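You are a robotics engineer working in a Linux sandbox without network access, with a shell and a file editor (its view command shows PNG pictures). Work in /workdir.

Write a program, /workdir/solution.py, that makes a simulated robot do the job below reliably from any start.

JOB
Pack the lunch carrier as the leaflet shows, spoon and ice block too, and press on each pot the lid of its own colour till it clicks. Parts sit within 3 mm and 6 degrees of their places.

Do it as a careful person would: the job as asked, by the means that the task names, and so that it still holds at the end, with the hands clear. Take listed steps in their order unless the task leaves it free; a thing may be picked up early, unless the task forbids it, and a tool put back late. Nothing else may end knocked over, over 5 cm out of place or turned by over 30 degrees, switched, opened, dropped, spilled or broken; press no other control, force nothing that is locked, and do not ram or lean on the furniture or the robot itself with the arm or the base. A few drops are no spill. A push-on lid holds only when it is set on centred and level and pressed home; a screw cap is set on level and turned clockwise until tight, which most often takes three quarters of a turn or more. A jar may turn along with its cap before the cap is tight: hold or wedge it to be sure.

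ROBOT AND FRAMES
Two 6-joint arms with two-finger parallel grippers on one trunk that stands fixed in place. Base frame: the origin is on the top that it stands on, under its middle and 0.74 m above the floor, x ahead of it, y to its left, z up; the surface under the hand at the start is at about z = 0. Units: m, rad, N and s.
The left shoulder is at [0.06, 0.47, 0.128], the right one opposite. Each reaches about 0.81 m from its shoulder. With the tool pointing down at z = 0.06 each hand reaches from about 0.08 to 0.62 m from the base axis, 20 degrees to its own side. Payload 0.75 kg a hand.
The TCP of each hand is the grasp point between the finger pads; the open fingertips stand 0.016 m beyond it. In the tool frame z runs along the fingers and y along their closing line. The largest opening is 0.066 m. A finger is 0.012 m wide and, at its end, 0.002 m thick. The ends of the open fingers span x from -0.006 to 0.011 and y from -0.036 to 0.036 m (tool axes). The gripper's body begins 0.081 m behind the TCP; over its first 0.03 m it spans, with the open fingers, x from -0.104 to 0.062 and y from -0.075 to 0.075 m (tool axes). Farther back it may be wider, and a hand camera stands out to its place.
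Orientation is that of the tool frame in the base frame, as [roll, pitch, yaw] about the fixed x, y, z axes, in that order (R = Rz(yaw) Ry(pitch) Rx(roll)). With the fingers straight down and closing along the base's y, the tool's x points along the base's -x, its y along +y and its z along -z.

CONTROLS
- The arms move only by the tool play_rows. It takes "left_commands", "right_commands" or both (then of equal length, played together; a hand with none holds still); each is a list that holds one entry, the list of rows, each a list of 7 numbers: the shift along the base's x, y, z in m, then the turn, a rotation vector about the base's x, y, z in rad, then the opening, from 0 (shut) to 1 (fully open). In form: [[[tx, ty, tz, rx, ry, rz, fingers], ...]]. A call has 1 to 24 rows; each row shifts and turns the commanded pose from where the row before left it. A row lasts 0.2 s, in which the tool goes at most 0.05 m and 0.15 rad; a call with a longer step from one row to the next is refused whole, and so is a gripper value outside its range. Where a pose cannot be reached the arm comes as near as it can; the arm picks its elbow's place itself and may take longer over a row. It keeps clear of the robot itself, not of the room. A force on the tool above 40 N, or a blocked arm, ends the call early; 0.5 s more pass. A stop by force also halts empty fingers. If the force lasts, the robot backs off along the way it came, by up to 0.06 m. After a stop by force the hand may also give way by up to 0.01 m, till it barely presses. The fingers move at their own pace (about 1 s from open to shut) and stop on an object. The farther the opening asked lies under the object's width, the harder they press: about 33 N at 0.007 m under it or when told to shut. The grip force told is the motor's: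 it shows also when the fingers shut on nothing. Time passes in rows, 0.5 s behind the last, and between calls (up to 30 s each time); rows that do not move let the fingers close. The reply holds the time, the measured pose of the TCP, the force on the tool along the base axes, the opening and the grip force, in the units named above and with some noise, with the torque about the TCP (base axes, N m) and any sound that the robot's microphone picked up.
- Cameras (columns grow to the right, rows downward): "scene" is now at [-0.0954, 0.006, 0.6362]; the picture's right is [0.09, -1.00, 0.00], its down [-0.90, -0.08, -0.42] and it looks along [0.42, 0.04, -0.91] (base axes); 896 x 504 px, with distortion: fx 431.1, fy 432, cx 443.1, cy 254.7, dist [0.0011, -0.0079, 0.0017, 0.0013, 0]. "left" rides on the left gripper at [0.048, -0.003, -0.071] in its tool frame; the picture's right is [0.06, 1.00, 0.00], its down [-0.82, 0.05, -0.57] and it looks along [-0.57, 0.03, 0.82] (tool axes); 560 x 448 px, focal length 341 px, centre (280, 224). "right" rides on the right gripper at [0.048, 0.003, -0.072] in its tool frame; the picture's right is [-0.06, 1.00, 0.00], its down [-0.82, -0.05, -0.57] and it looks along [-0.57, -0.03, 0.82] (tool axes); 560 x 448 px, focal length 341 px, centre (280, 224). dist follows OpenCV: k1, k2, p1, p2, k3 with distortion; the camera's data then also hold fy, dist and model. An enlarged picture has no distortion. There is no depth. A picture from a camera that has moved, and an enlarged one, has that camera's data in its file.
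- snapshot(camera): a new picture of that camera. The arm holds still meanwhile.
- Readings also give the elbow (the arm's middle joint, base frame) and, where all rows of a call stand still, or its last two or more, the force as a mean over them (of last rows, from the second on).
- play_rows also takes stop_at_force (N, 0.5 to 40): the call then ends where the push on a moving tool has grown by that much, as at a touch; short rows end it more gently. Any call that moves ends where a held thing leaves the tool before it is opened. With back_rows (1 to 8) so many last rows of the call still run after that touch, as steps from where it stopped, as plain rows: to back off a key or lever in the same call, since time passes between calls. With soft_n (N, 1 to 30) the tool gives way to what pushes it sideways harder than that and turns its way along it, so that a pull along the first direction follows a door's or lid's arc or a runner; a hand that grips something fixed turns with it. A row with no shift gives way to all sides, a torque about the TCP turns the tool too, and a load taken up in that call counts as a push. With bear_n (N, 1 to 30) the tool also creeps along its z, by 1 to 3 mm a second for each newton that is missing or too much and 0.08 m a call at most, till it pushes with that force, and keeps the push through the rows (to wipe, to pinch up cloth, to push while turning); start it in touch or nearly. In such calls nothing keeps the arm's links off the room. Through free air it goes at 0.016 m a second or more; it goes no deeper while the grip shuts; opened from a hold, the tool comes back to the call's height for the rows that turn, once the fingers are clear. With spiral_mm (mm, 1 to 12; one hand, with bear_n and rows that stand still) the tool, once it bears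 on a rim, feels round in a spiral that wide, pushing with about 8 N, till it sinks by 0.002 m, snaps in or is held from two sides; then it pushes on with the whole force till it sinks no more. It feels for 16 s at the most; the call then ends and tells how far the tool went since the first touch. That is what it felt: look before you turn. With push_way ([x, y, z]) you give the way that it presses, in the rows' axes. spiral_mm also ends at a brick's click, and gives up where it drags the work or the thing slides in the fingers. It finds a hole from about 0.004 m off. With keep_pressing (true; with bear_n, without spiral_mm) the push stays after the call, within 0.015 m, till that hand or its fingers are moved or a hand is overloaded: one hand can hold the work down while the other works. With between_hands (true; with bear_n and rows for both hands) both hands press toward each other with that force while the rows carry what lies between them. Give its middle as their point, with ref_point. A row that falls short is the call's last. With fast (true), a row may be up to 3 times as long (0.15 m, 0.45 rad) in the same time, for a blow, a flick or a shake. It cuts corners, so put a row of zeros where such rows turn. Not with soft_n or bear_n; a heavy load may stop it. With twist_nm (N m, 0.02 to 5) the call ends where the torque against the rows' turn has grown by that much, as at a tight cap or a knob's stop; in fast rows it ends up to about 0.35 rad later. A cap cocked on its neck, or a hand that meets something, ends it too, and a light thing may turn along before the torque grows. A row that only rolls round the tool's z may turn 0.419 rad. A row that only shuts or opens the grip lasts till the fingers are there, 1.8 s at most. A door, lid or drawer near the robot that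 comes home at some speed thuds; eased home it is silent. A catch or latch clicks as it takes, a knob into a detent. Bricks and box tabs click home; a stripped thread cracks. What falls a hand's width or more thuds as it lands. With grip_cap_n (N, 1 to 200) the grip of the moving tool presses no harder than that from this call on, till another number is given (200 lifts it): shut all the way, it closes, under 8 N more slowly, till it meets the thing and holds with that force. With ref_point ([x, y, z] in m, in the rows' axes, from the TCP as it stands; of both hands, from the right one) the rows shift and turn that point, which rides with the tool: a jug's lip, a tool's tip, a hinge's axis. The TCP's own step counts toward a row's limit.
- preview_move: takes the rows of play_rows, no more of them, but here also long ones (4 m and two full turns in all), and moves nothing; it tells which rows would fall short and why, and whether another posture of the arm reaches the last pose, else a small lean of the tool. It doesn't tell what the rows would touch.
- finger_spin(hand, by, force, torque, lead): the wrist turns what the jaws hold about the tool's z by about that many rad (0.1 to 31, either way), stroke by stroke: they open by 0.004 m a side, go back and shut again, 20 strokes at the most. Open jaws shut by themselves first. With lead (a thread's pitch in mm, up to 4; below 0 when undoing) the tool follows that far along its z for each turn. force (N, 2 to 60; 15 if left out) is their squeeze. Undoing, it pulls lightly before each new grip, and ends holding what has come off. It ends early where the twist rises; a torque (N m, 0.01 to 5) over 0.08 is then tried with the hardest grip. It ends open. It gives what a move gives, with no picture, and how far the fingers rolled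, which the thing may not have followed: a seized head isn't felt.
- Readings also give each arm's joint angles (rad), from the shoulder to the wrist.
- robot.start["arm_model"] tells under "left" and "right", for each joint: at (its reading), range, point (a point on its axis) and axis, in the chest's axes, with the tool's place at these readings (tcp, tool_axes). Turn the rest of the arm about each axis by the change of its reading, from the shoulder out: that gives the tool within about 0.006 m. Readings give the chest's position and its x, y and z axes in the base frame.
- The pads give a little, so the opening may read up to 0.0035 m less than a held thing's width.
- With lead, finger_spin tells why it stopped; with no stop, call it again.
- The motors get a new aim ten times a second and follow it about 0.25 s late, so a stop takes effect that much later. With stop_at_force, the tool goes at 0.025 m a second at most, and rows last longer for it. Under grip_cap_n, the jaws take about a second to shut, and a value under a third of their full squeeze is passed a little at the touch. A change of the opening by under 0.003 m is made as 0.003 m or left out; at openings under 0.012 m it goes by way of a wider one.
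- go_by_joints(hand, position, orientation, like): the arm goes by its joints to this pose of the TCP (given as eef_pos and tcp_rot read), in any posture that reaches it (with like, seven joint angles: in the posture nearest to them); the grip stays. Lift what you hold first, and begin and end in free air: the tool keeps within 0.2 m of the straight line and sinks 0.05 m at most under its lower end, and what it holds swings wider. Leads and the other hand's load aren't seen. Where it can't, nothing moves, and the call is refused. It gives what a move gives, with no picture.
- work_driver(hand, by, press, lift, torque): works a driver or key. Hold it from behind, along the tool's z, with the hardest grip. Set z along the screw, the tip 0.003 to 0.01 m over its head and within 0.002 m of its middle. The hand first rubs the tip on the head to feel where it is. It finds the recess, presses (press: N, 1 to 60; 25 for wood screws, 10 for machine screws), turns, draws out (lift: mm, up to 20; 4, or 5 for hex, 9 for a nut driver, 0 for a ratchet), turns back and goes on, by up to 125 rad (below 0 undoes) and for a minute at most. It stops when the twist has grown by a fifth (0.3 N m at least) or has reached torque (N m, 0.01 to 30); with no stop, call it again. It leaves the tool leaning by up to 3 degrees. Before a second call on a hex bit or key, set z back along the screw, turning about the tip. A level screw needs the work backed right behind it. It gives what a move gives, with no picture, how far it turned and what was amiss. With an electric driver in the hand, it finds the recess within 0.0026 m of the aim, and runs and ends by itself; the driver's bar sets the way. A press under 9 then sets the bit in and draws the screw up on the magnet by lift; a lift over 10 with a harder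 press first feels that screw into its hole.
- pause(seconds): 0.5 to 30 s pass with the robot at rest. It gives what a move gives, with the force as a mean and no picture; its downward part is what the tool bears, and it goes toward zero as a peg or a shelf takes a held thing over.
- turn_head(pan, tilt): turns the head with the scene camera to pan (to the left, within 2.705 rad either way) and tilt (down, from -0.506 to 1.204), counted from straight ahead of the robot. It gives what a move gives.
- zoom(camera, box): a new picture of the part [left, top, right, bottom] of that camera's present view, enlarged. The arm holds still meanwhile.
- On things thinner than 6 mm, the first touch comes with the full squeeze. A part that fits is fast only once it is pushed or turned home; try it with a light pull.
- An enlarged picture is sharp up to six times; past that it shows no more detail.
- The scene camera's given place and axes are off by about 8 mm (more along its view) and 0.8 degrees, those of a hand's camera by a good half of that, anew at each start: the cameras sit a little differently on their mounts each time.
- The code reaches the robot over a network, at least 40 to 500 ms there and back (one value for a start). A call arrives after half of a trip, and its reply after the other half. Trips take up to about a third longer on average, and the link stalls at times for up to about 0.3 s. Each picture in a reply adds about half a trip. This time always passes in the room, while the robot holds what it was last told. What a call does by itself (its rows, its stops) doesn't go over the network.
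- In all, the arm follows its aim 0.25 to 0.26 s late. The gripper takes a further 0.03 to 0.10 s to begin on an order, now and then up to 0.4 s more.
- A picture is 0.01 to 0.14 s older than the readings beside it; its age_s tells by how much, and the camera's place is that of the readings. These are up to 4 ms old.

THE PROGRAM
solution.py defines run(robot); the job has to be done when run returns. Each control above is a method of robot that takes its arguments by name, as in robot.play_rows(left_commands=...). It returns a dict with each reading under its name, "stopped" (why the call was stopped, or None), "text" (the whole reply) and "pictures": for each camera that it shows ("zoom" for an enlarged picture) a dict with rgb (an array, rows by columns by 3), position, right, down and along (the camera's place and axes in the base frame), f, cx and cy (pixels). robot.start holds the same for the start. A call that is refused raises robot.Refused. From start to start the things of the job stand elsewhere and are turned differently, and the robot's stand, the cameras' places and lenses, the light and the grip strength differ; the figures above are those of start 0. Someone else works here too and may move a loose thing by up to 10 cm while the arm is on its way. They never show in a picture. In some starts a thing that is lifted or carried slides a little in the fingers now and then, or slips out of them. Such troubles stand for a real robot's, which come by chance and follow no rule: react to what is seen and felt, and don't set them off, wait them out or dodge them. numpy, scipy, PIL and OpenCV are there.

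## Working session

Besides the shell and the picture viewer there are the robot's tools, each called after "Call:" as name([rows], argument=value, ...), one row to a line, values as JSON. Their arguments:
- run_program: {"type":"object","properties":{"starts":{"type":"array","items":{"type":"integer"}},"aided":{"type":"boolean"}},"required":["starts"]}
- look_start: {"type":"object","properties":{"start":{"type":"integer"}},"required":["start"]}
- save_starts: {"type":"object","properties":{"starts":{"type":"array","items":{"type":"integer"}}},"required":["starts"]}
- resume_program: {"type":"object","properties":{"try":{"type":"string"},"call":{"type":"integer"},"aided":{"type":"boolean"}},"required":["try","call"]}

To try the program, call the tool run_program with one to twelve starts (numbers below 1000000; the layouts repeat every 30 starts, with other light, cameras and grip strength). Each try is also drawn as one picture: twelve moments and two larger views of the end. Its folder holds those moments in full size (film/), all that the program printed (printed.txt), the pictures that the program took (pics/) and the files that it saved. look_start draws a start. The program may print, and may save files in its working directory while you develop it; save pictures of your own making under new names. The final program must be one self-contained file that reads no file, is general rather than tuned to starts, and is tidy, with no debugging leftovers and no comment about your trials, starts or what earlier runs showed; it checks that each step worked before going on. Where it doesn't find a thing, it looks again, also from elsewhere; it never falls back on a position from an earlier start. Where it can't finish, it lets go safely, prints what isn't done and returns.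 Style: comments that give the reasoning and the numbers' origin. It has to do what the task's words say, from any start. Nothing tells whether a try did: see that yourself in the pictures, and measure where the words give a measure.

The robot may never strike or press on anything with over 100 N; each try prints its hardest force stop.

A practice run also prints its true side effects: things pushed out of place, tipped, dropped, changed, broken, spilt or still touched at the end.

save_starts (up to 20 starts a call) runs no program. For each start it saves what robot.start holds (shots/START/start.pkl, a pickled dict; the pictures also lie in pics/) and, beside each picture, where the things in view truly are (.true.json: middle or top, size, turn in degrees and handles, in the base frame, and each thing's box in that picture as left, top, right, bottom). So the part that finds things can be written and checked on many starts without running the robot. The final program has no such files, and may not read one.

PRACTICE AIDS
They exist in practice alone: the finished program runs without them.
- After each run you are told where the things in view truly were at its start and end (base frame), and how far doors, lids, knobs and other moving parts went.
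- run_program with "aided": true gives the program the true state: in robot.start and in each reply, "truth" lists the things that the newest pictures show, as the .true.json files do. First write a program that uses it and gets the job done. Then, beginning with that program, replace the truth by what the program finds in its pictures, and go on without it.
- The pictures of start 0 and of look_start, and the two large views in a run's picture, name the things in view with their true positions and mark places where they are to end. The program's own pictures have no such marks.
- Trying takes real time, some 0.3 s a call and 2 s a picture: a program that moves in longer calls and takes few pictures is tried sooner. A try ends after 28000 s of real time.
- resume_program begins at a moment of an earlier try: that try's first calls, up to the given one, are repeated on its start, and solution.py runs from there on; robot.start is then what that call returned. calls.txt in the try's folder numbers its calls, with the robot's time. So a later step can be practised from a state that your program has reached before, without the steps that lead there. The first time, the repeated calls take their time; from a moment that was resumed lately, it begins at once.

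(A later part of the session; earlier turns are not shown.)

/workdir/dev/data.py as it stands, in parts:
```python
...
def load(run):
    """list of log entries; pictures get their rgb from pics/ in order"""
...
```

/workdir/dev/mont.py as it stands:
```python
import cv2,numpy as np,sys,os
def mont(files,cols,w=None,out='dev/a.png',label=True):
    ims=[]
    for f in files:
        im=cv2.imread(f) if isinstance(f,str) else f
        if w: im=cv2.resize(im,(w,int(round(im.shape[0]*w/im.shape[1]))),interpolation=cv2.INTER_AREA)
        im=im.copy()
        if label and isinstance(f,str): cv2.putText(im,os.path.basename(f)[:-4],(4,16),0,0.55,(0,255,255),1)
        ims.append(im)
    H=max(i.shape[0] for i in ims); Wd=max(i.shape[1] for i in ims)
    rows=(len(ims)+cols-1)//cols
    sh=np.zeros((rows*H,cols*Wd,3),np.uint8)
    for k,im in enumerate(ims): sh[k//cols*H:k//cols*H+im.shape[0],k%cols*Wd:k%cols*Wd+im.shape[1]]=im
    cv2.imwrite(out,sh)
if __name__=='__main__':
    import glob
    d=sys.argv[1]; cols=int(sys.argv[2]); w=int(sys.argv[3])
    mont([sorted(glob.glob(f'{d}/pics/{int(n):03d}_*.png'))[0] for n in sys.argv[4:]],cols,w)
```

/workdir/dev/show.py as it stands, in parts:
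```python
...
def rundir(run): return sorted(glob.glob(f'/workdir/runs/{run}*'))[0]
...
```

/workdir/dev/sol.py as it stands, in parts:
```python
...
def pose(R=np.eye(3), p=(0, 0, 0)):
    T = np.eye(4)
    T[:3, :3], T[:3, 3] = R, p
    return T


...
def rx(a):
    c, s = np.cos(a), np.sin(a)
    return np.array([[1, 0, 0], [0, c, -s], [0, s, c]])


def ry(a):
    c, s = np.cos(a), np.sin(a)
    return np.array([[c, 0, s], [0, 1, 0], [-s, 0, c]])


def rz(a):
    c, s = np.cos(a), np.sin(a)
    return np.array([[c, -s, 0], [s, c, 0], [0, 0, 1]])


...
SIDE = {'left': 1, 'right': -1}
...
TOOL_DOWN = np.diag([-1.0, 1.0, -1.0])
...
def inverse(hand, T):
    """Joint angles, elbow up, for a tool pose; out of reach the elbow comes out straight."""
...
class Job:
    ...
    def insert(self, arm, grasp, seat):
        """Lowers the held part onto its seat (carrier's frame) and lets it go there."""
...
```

```bash
cd /workdir; cat runs/009_start4/dev.txt | cut -c1-170; python dev/show.py 009 4 420 2-18
```

```text
[1]   mv l n18 dq [-19  10  10  14 -21 -22] miss [ 3.9 -1.9 -5.7] [14  0  4] F [4.6 0.7 1.4] 
[2]   mv r n17 dq [  9   6   1 -13   0   7] miss [ 0.5 -0.2 -1.8] [-12   8   1] F [ 5.3 -0.5  1.9] 
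[4]   fit carrier pic1 0.36 n104 d [ 5.3 -4.5 -8.8] [ 0 -2 42]
[4]   fit carrier pic1 0.90 n235 d [ -5.4   4.9 -10.1] [-4  2 42]
[4]   fit carrier pic1 0.90 n235 d [ -5.4   4.9 -10.1] [-4  2 42]
[4]   fit leaflet pic1 0.96 n48 d [-6.8 -4.3 -0.4] [ 0  0 -1]
[5] plan ['orange', 'green', 'purple', 'yellow', 'red'] [0.66 0.49 0.34 0.68 0.56] [0. 0. 0. 0. 0.]
[5] survey 0 True []
[5] MOVE orange pot left 0.26 0 [0.301 0.085 0.01 ]
[6]   mv l n23 dq [  3 -12   9   4  -6   6] miss [1.4 2.2 2.4] [-7 -7 -3] F [-1.8  5.3 -2.1] 
[7]   fit fingers pic3 0.65 n148 d [ 3.2  1.2 -4. ] [ 1 -2  2]
[7]   fit carrier pic3 0.95 n603 d [-7.3 11.9  0.9] [14  1 55]
[8]   mv l n11 dq [  1 -25  19 -11  -8   6] miss [-2.6  3.   6. ] [-16   8  -5] F [-0.7  6.4 -1. ] 
[9]   fit fingers pic4 0.63 n143 d [ 0.  0. -0.] [1 0 1]
[9]   fit carrier pic4 0.97 n615 d [-0.7 -1.3  0.1] [0 1 2]
[11]   mv l n25 dq [ -3 -33  27  20 -32   1] miss [2.  1.6 7.3] [-24 -35  -8] F [-0.3 -0.2  1.7] 
[12]   fit fingers pic5 0.61 n139 d [-0. -0.  0.] [0 0 0]
[12]   fit carrier pic5 0.93 n696 d [ 0.8 -0.2 -0.3] [ 1 -1  0]
[13]   mv l n12 dq [  5 -19   1  -3   6   7] miss [-0.3  1.6  5.9] [-10  -6  -1] F [ 3.9 -3.4  0. ] 
[14]   fit orange pot pic6 0.94 n89 d [0.4 3.2 0.3] [ 0 -1 32]
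[15]   mv l n2 dq [-4 -9  1 -1  6  2] miss [-1.8 -0.3  2.6] [-2 -1 -5] F [-0.5  0.   2.9] 
[16]   mv l n1 dq [ 0 -1 -2  0  2  0] miss [ 0.2 -0.4  0.7] [-1  0  0] F [ 3.8 -3.4 -1.1] 
[17]   fit orange pot pic7 0.96 n118 d [-0.2 -0.3  0.4] [ 0 -1  4]
[18]   mv l n5 dq [  6   1 -11   1   8   7] miss [ 3.2 -0.1  2.2] [-1 -2 -2] F [0.6 0.2 1.9] 
[19]   mv l n1 dq [-2  0 -5  0  2 -3] miss [ 0.8 -1.7  1.3] [-2 -3  0] F [-2.4  2.7 -0.7] 
[20]   mv l n1 dq [-3 -4  4  1 -2 -4] miss [-1.2  0.   0.3] [ 0 -2  0] F [-3.7  2.6  0.5] 
[21]   mv l n1 dq [ 1  3 -2 -4  1  5] miss [-0.1 -0.3 -0.8] [ 0  4 -2] F [ 4.3 -2.2 -2.1] 
[22] picked orange pot 0.0492 [ 0.1 -0.5 -0.9  0.1  3.  -1.9]
[23]   mv l n5 dq [ 4  0  7 -2  3  5] miss [-1.6  2.4 -1.9] [5 9 0] F [ 0.7  0.9 -5.1] 
[24]   mv l n7 dq [ -4 -17   8   7   0 -10] miss [-1.4  1.3  5.4] [ -4 -11   4] F [-3.8  4.7 -2.4] 
[25]   fit held orange pot pic8 0.96 n139 d [ 0.1 -1.  -1.2] [36 -7 11]
[25]   fit carrier pic8 0.96 n345 d [ 0.4  0.  -0.7] [ 2  1 -1]
[26]   mv l n3 dq [ -3 -14  -3   4   5  -9] miss [-0.1 -1.   7.2] [-8 -9  4] F [0.5 0.8 0.1] 
[27]   mv l n1 dq [ -4 -14   4   4  -1  -6] miss [-1.2 -0.5  5.2] [-7 -9  0] F [ 2.1 -3.5 -3.3] 
[28]   mv l n1 dq [ 2 -1  0  1  2  3] miss [0.7 0.7 0.5] [ 1  0 -2] F [ 3.  -5.9 -1.8] 
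[29]   fit held orange pot pic9 0.93 n134 d [-0.2 -0.8 -0.4] [-36  10 -14]
[29]   fit carrier pic9 0.90 n348 d [ 0.2 -0.1 -0.5] [-1  0  0]
[30]   mv l n1 dq [ 6  8 -4 -7  4  9] miss [ 1.1  0.8 -2.6] [ 4 10 -1] F [-2.6  5.4 -0.9] 
[31]   mv l n1 dq [ 1 -4  4 -3 -2  3] miss [-0.5  0.5  0.9] [-3  1 -1] F [-3.1  5.  -1.6] 
[31] hover [-0.5  0.5  0.9 -3.1  1.2 -0.7]
[32]   TEXT stopped in row 8 (left hand): the force on the tool changed by as much as was asked; the commanded pose now lies on the row's line, as far along as the tool g
[32]   mv l n7 dq [ 0  1  4  2 -8  0] miss [ 0.5  0.2 -1.6] [-2 -3  0] F [-0.6  1.1 -0.6] stopped in row 8 (left hand): the force on the tool changed by as much as was as
[32] down [ 0.5  0.2  0.4 -1.5 -2.5 -0.4] [-0.6  1.1 -0.6] stopped in row 8 (left hand): the force on the tool changed by as much as was asked; the commanded pose now lie
[34]   mv l n8 dq [  6 -10   8  -2  -3   4] miss [0.8 2.6 2. ] [-5  0  2] F [ 0.8 -1.7 -2.7] 
[35]   fit carrier pic10 0.89 n568 d [-0.2  0.4 -0.3] [0 0 1]
[35]   fit packed orange pot pic10 0.99 n89 d [-0.7 -0.2 -2. ] [-19  -3   5]
[35] packed orange pot [ -0.7  -0.2  -2.  -19.3  -3.    4.5]
[35] MOVE orange lid right 0.79 -15 [0.3   0.086 0.044]
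[36]   mv l n20 dq [ 23   0  29 -14 -24  22] miss [-0.8  3.3 -8.5] [-15   4   0] F [3.7 0.3 1. ] 
[37]   mv r n23 dq [ -3 -11  -7  -4   6  -3] miss [ 1.6 -1.1  7. ] [10 -7  0] F [-1.5 -5.6 -1.6] 
[38]   fit fingers pic11 0.61 n128 d [-0.1  4.1  0.6] [ 0 -1 -3]
[38]   fit carrier pic11 0.82 n592 d [-1.   6.6 -1.8] [-1 -4  8]
[39]   mv r n11 dq [  9 -22  14 -10 -15  12] miss [-2.3  0.4  6.7] [ 16 -20  -4] F [-4.1 -8.2 -2.6] 
[40]   fit fingers pic12 0.57 n119 d [-0.  0.  0.] [0 0 0]
[40]   fit carrier pic12 0.89 n629 d [-3.1 -0.6  1.3] [-5  3 -2]
[41]   mv r n20 dq [ -2 -34  37  14 -38  -1] miss [-2.2 -0.4  5.6] [37  8 -3] F [0.3 0.9 1.8] 
[42]   fit fingers pic13 0.43 n90 d [-0.  0. -0.] [0 0 0]
[42]   fit carrier pic13 0.70 n540 d [0.8 0.6 0.2] [1 0 1]
[43]   mv r n10 dq [ -9 -10 -10   9   8 -17] miss [2.5 0.6 6.2] [12 -6  4] F [ 3.3  4.4 -0.2] 
[44]   mv r n2 dq [  5 -13  -7  -3   8   5] miss [0.2 2.1 6. ] [ 8 -9  2] F [0.  1.5 3.1] 
[45]   fit orange lid pic14 0.99 n147 d [ 5.4 -5.3 -0.1] [ 1  5 27]
[46]   mv r n3 dq [  4 -17  -2  -7   9   9] miss [-0.4  1.   6.4] [ 6 -9  0] F [-2.6 -3.1  1. ] 
[47]   mv r n1 dq [  4 -12   3  -1   1   7] miss [-1.4  0.7  3.3] [ 6 -4 -2] F [ 0.   0.4 -4.3] 
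[48]   mv r n1 dq [ 3  6 -9 -2  4  6] miss [0.5 2.1 0.1] [-1  2 -1] F [ 4.6  3.8 -1.1] 
[49]   mv r n1 dq [-2 -2 -5 -1  5 -3] miss [1.4 0.4 2.2] [ 1 -2  1] F [-2.7 -3.7 -0.6] 
[50]   fit orange lid pic15 0.99 n211 d [0.2 0.  0.4] [ 1  4 -2]
[51]   mv r n1 dq [-1  2  3 -1 -6  0] miss [ 0.3 -0.6 -1.4] [ 0 -1 -1] F [-0.4 -0.1 -3.8] 
[52]   mv r n4 dq [ 1  1 -2 -9 -3  8] miss [1.3 0.5 0.3] [-1 -7  0] F [-0.1  0.3  1.8] 
[53] picked orange lid 0.0551 [ 0.6 -0.2  0.6 -5.7 -3.2  7. ]
[54]   mv r n6 dq [ -4   1   6   5 -12  -3] miss [ 0.8 -0.1 -1.5] [ 7 -2 -4] F [ 0.   0.8 -4.2] 
[55]   mv r n10 dq [  3 -24  24 -10 -17  11] miss [-0.1 -0.4  6.7] [ 12 -14 -10] F [ -4.8 -11.5  -2.3] 
[56]   fit held orange lid pic16 0.76 n184 d [ 0.5  0.1 -0.4] [-5  1  3]
[56]   fit carrier pic16 0.88 n243 d [-2.   0.3  0.7] [ 1 -3  5]
[57]   mv r n1 dq [  3 -10   4  -3   0   3] miss [-1.3  0.   4.7] [ 4 -5  0] F [3.  7.3 1.4] 
[58]   fit held orange lid pic17 0.91 n224 d [ 0.1  0.  -0. ] [ 0  1 -1]
[58]   fit carrier pic17 0.76 n213 d [0.  0.1 0.1] [ 0 -3  0]
[59]   mv r n1 dq [ 3 -8 -2 -4  5  3] miss [-1.3  0.3  5.4] [ 3 -5  1] F [ 4.7 10.5  0. ] 
[60]   mv r n1 dq [-4 -8  0  8 -6 -9] miss [1.4 1.2 5.4] [16 -1  4] F [ 1.7  2.  -2.9] 
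[61]   mv r n1 dq [-4  5 -3  2 11  1] miss [ 1.  -2.5 -2.6] [-11   8  -4] F [ 6.3 11.1 -0.4] 
[62]   mv r n1 dq [-4  5 -4  1  9 -2] miss [ 1.7 -1.9 -2. ] [-8  5 -2] F [-0.7 -2.7 -0.9] 
[63]   mv r n1 dq [-1  6 -6  1  0 -4] miss [ 0.8  0.7 -1.3] [ 1 -1  3] F [-1.  -4.  -0.4] 
[64]   mv r n1 dq [ 2 -4  4  0 -1 -1] miss [-1.4  0.2  1.1] [1 0 3] F [0.6 2.5 1.4] 
[64] hover [-1.4  0.2  1.1  1.  -0.5  2.6]
[65]   TEXT stopped in row 5 (right hand): the force on the tool changed by as much as was asked; the commanded pose now lies on the row's line, as far along as the tool 
[65]   mv r n5 dq [  3   6   4  -6 -12   0] miss [-0.1  1.2 -4.3] [ 0 -6  2] F [-1.7 -5.2 -0.3] stopped in row 5 (right hand): the force on the tool changed by as much as
[65] down [-0.1  1.2 -2.3 -0.3 -6.1  1.8] [-1.7 -5.2 -0.3] stopped in row 5 (right hand): the force on the tool changed by as much as was asked; the commanded pose now li
[66] press [-0.   2.1 -2.6  3.6 -8.3  1.3] [-2.9 -5.7 -0.6] 0.0551 [] None
[67] press [-0.   2.1 -2.6  3.6 -8.3  1.3] [ 0.4  1.1 -0.4] 0.0551 [] None
[68] press [-0.2  1.8 -2.6  2.7 -8.2  1.3] [-1.8 -2.3  1.1] 0.0551 [] None
[69] press [-0.3  1.5 -2.5  2.7 -8.2  1.3] [-2.  -3.7  1.7] 0.0551 [] None
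[70] press [-0.5  1.2 -2.4  0.9 -6.1  1.7] [-2.  -4.8  3.8] 0.0551 [] None
[71] press [-1.   0.4 -2.5 -3.9 -3.7  4.2] [1.2 0.2 7. ] 0.0551 [] None
[72] press [-1.4 -0.  -2.3 -7.9 -4.3  3.8] [ 1.2  2.4 11.9] 0.0551 [] None
[73] press [-1.5 -0.3 -1.9 -8.7 -2.3  4.3] [ 0.8  1.  12.5] 0.0551 [] None
[74] press [ -1.6  -0.5  -1.8 -10.6  -1.2   4.6] [ 0.2 -1.2 14. ] 0.0551 [] None
[75]   TEXT heard: snap
[75] press [ -1.1  -0.1  -0.9 -12.6  -1.    6.5] [-0.2 -1.6 15. ] 0.0551 [] None
[76] press [ -1.1  -0.1  -1.  -17.4   0.4   7.7] [ 0.5 -0.8 16.1] 0.0551 [] None
[77] press [ -1.2  -0.1  -0.9 -19.4   0.6   7.7] [-1.6 -0.8 17.9] 0.0551 [] None
[78] press [ -1.2  -0.1  -0.9 -20.3   0.7   6.6] [-3.3 -9.  16.7] 0.0551 [] None
[79] press [ -1.3  -0.1  -0.9 -20.3   0.7   6.6] [-2.6 -6.6 18.4] 0.0551 [] None
[81]   mv r n6 dq [ -2 -40 -14   3   7   9] miss [ 1.6  2.2 28. ] [ 44 -16 -10] F [ 5.  10.1 -0.8] 
[82]   fit carrier pic18 0.67 n305 d [0.1 0.1 0.1] [ 0  0 -3]
[82]   fit packed orange lid pic18 0.98 n160 d [ 0.8 -0.8  1.2] [6 6 0]
[82] packed orange lid [ 0.8 -0.8  1.2  6.4  5.6 -0.1]
```

View /workdir/dev/a.png

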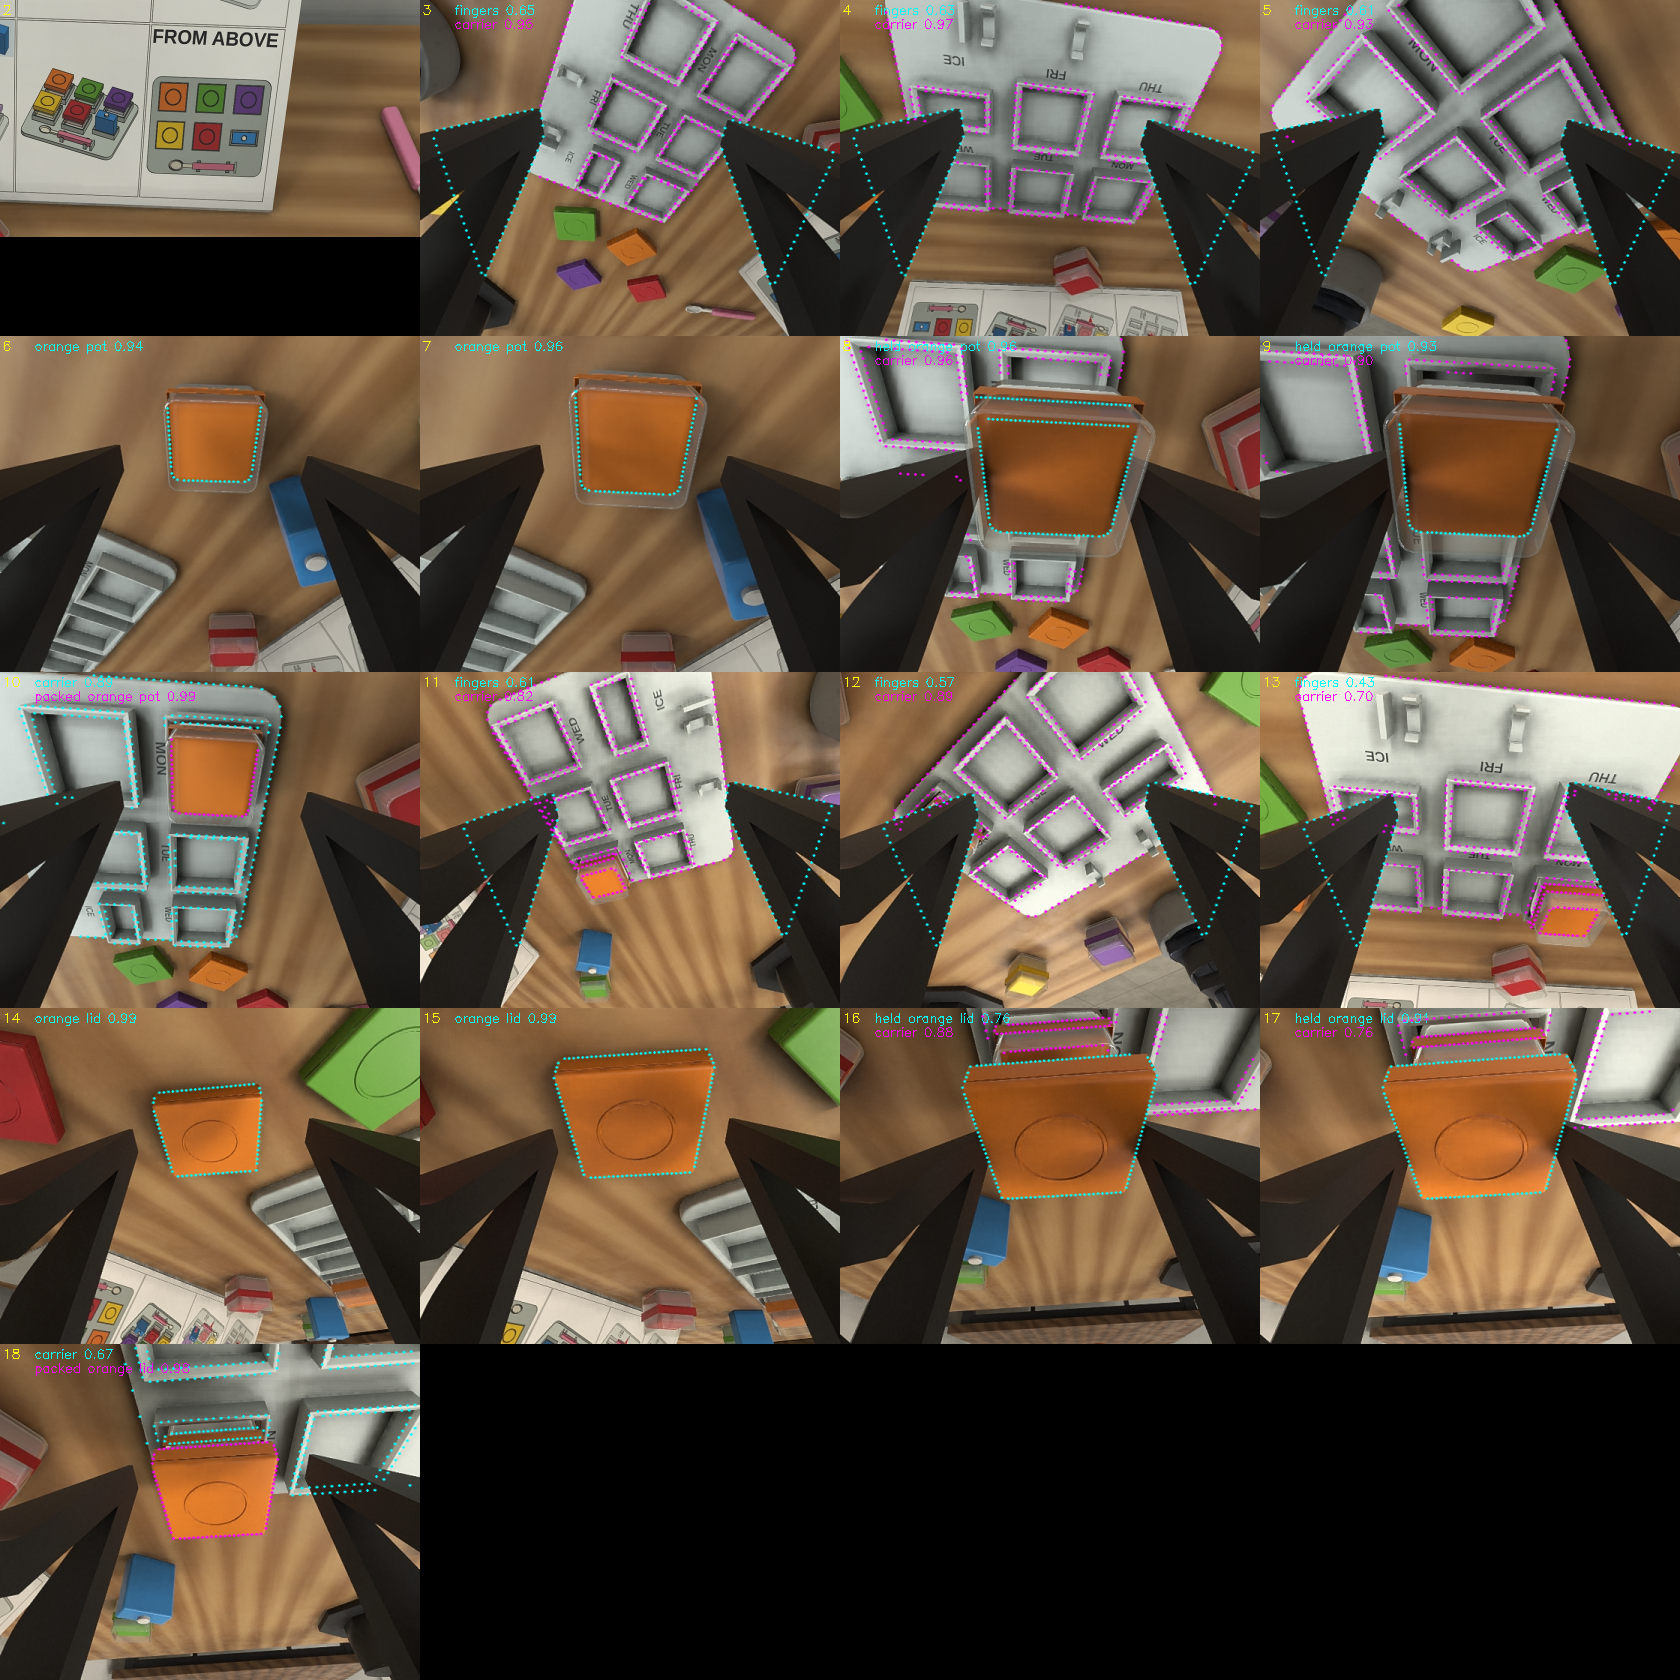

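```bash
cd /workdir; grep TEXT runs/009_start4/dev.txt | head -1; cat > dev/lag.py <<'E'
import sys; sys.path.insert(0,'/workdir/dev')
from sol import *; import pickle; from show import rundir
np.set_printoptions(suppress=True,linewidth=200)
def readT(r,h):
    a,b,c=r[h+'_tcp_rot']; return pose(rz(c)@ry(b)@rx(a),r[h+'_eef_pos'])
def series(run,h):
    L=pickle.load(open(rundir(run)+'/log.pkl','rb')); T=readT(L[0][2],h); cmd=pose(TOOL_DOWN,T[:3,3]); out=[]
    for e in L:
        if e[0]!='call' or e[2]!='play_rows' or h+'_commands' not in e[3]: continue
        qs=[inverse(h,cmd)]
        for row in e[3][h+'_commands'][0]:
            cmd=pose(cv2.Rodrigues(np.array(row[3:6]))[0]@cmd[:3,:3],cmd[:3,3]+row[:3]); qs.append(inverse(h,cmd))
        if e[4]['stopped']: break
        out.append((e[1],np.array(qs),inverse(h,readT(e[4],h)),e[4],cmd))
    return out
if __name__=='__main__':
  for h in SIDE:
    for n,qs,q,r,cmd in series(sys.argv[1],h):
        f=lambda v:' '.join(f'{x:4.0f}' for x in v*1e3)
        print(h[0],f'{n:3d} n{len(qs)-2:2d} last',f(qs[-1]-qs[max(0,len(qs)-4)]),'| lag',f(qs[-1]-q),'| xyz',f(cmd[:3,3]-r[h+'_eef_pos']),'| q',q[1:3].round(2))
E
python dev/lag.py 009
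```

```text
[32]   TEXT stopped in row 8 (left hand): the force on the tool changed by as much as was asked; the commanded pose now lies on the row's line, as far along as the tool got
l   1 n18 last  116  -64   45   -4   18  103 | lag   -8  -11   25    0  -25  -16 | xyz   -0   -2   -5 | q [-0.3   1.79]
l   6 n23 last -116   47  -48    1    6   -1 | lag    3    3    8    4  -27   -3 | xyz    3   -3   -4 | q [0.22 1.39]
l   8 n11 last  -23   36  -34    4    2 -249 | lag   -4   -2    7    5  -20   -8 | xyz   -1   -3   -1 | q [0.41 1.25]
l  10 n23 last   41   15    5   -1   -5  401 | lag    1   -2   19    3  -30   -4 | xyz    1   -0   -5 | q [0.43 1.34]
l  11 n 1 last   13    3    2    0   -2  133 | lag    3   -0   16    4  -32    3 | xyz    3   -1   -5 | q [0.44 1.34]
l  13 n12 last   62  -82  107    9  -26 -173 | lag    4  -11   17    7  -31   -5 | xyz    2    1   -1 | q [-0.04  2.06]
l  15 n 2 last  -13   99   23   -5 -110  -47 | lag   -4    9   17    4  -31  -11 | xyz   -1   -0   -7 | q [0.04 2.08]
l  16 n 1 last   -4  -28    2   -1   10    5 | lag   -4  -11   16    3  -26   -8 | xyz   -0   -1   -0 | q [0.03 2.09]
l  18 n 5 last   -1   33   20    0  -54   -4 | lag    1   19    5    5  -28   -7 | xyz    2   -0   -8 | q [0.09 2.14]
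l  19 n 1 last    6    1  -18    3   10    7 | lag   -1   19   -7    7  -24   -9 | xyz    5   -3   -5 | q [0.09 2.14]
l  20 n 1 last   -4   -1   -5    1    2   -6 | lag   -5   14   -2    9  -26  -16 | xyz    3   -3   -4 | q [0.1  2.13]
l  21 n 1 last   -3  -27   18    2   -8   -4 | lag   -4   -5   10    7  -31  -11 | xyz    2   -2   -1 | q [0.09 2.13]
l  22 n 1 last    0    0    0    0    0    0 | lag   -5   -4    9    8  -31  -12 | xyz    2   -2   -1 | q [0.09 2.13]
l  23 n 5 last   -0  -46  -64   -1  111    1 | lag   -1  -10    2    4  -22   -5 | xyz    3   -2    3 | q [-0.05  1.98]
l  24 n 7 last  -83  118 -176   -2   61   80 | lag   -3   -2    4    4  -22   -6 | xyz    1   -3   -0 | q [0.37 1.43]
l  26 n 3 last    7   18   83  -16 -116   20 | lag   -2    3   10    0  -27   -8 | xyz    0   -2   -4 | q [0.4  1.57]
l  27 n 1 last   -4  -28  -17    8   10   -8 | lag   -8  -26   -0    9  -23  -14 | xyz    2   -6   12 | q [0.4  1.56]
l  28 n 1 last   -4  -14   18    4   -5   -6 | lag   -6  -27   13   10  -25  -11 | xyz    0   -2    9 | q [0.38 1.56]
l  30 n 1 last  -15   48  -37   34   27  -41 | lag   -2    9   -8    4  -17   -6 | xyz    3   -5   -2 | q [0.4  1.55]
l  31 n 1 last    6    8   -4   -8    4    9 | lag   -1    5   -4   -0  -19   -3 | xyz    2   -4   -1 | q [0.41 1.54]
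r   2 n17 last -118  -39   36    4    8 -104 | lag   -3  -15   16    2   -9   -1 | xyz   -3    0   -1 | q [-0.29  1.8 ]
r  37 n23 last  117   54  -63   -1   10    1 | lag   -3   -4   -5   -1   -2   -2 | xyz    2    1    3 | q [0.3  1.29]
r  39 n11 last  -28   38  -42    3    5 -243 | lag    1   -8   -3   -2  -11    4 | xyz    1    2    5 | q [0.51 1.1 ]
r  41 n20 last   26   10    4    2   -3  262 | lag    1   -4    8    3  -11    7 | xyz   -1    0   -1 | q [0.53 1.19]
r  43 n10 last -143 -118  159  106  -98 -381 | lag   -6  -14    5    7  -15   -9 | xyz    2    0    4 | q [-0.1   2.19]
r  44 n 2 last   -8   67   48   14  -96  -24 | lag   -1    2    7    5  -14   -5 | xyz   -0   -0   -2 | q [-0.05  2.23]
r  46 n 3 last   -4   94  -51   13  -48  -34 | lag   -1   -1   -6    3  -13   -2 | xyz    3    4    3 | q [0.11 2.16]
r  47 n 1 last    5  -28   -2   -8    9    9 | lag    4  -24   -3    1  -12    5 | xyz    3    5   10 | q [0.1  2.16]
r  48 n 1 last    4  -12   18   -1    1    7 | lag    7  -19    4   -1   -8   11 | xyz   -1    3    6 | q [0.08 2.17]
r  49 n 1 last    3   28  -18   -2    4    6 | lag    5    1  -11   -2   -2    8 | xyz    2    4    3 | q [0.09 2.17]
r  51 n 1 last   -4  -25   -9   -2    9   -1 | lag    2  -19   -8   -2   -9    7 | xyz    4    5   10 | q [0.09 2.15]
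r  52 n 4 last    2   40    6    7  -45   -4 | lag    5    4    5   -4  -15   13 | xyz   -0    1   -2 | q [0.15 2.16]
r  53 n 1 last    0    0    0    0    0    0 | lag    4    3    4   -4   -7    5 | xyz   -1    0   -2 | q [0.15 2.16]
r  54 n 6 last    0  -54  -58   -7  112   10 | lag    1  -20  -10    1   -9    3 | xyz    3    4   11 | q [-0.01  2.04]
r  55 n10 last   60  236 -424    5  190  -26 | lag    4   -9    1   -1  -15    6 | xyz   -1    4    6 | q [0.85 0.69]
r  57 n 1 last    3  -16   66   -5  -68    5 | lag    7  -24    8   -6  -16   11 | xyz   -2    4   13 | q [0.85 0.75]
r  59 n 1 last    3   -8   14   -4  -11    2 | lag   10  -32    6  -10  -11   14 | xyz   -3    4   18 | q [0.85 0.77]
r  60 n 1 last    3   -7  -10   -4   10    3 | lag    6  -40   -3   -2  -12    4 | xyz   -1    6   26 | q [0.85 0.77]
r  61 n 1 last   -4   -8    2    8  -10   -9 | lag    2  -34   -4    1   -4    6 | xyz   -0    3   23 | q [0.84 0.77]
r  62 n 1 last   -4   25   -0    2    8    3 | lag   -2   -9   -8    2    3    6 | xyz    1    1    8 | q [0.84 0.77]
r  63 n 1 last   -4    5   -4    2    8   -2 | lag   -3   -3  -14    3    2    1 | xyz    2    2    7 | q [0.84 0.77]
r  64 n 1 last   -1    5   -5    1   -3   -4 | lag   -1   -7  -10    3   -1    0 | xyz    1    2    8 | q [0.84 0.76]
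```

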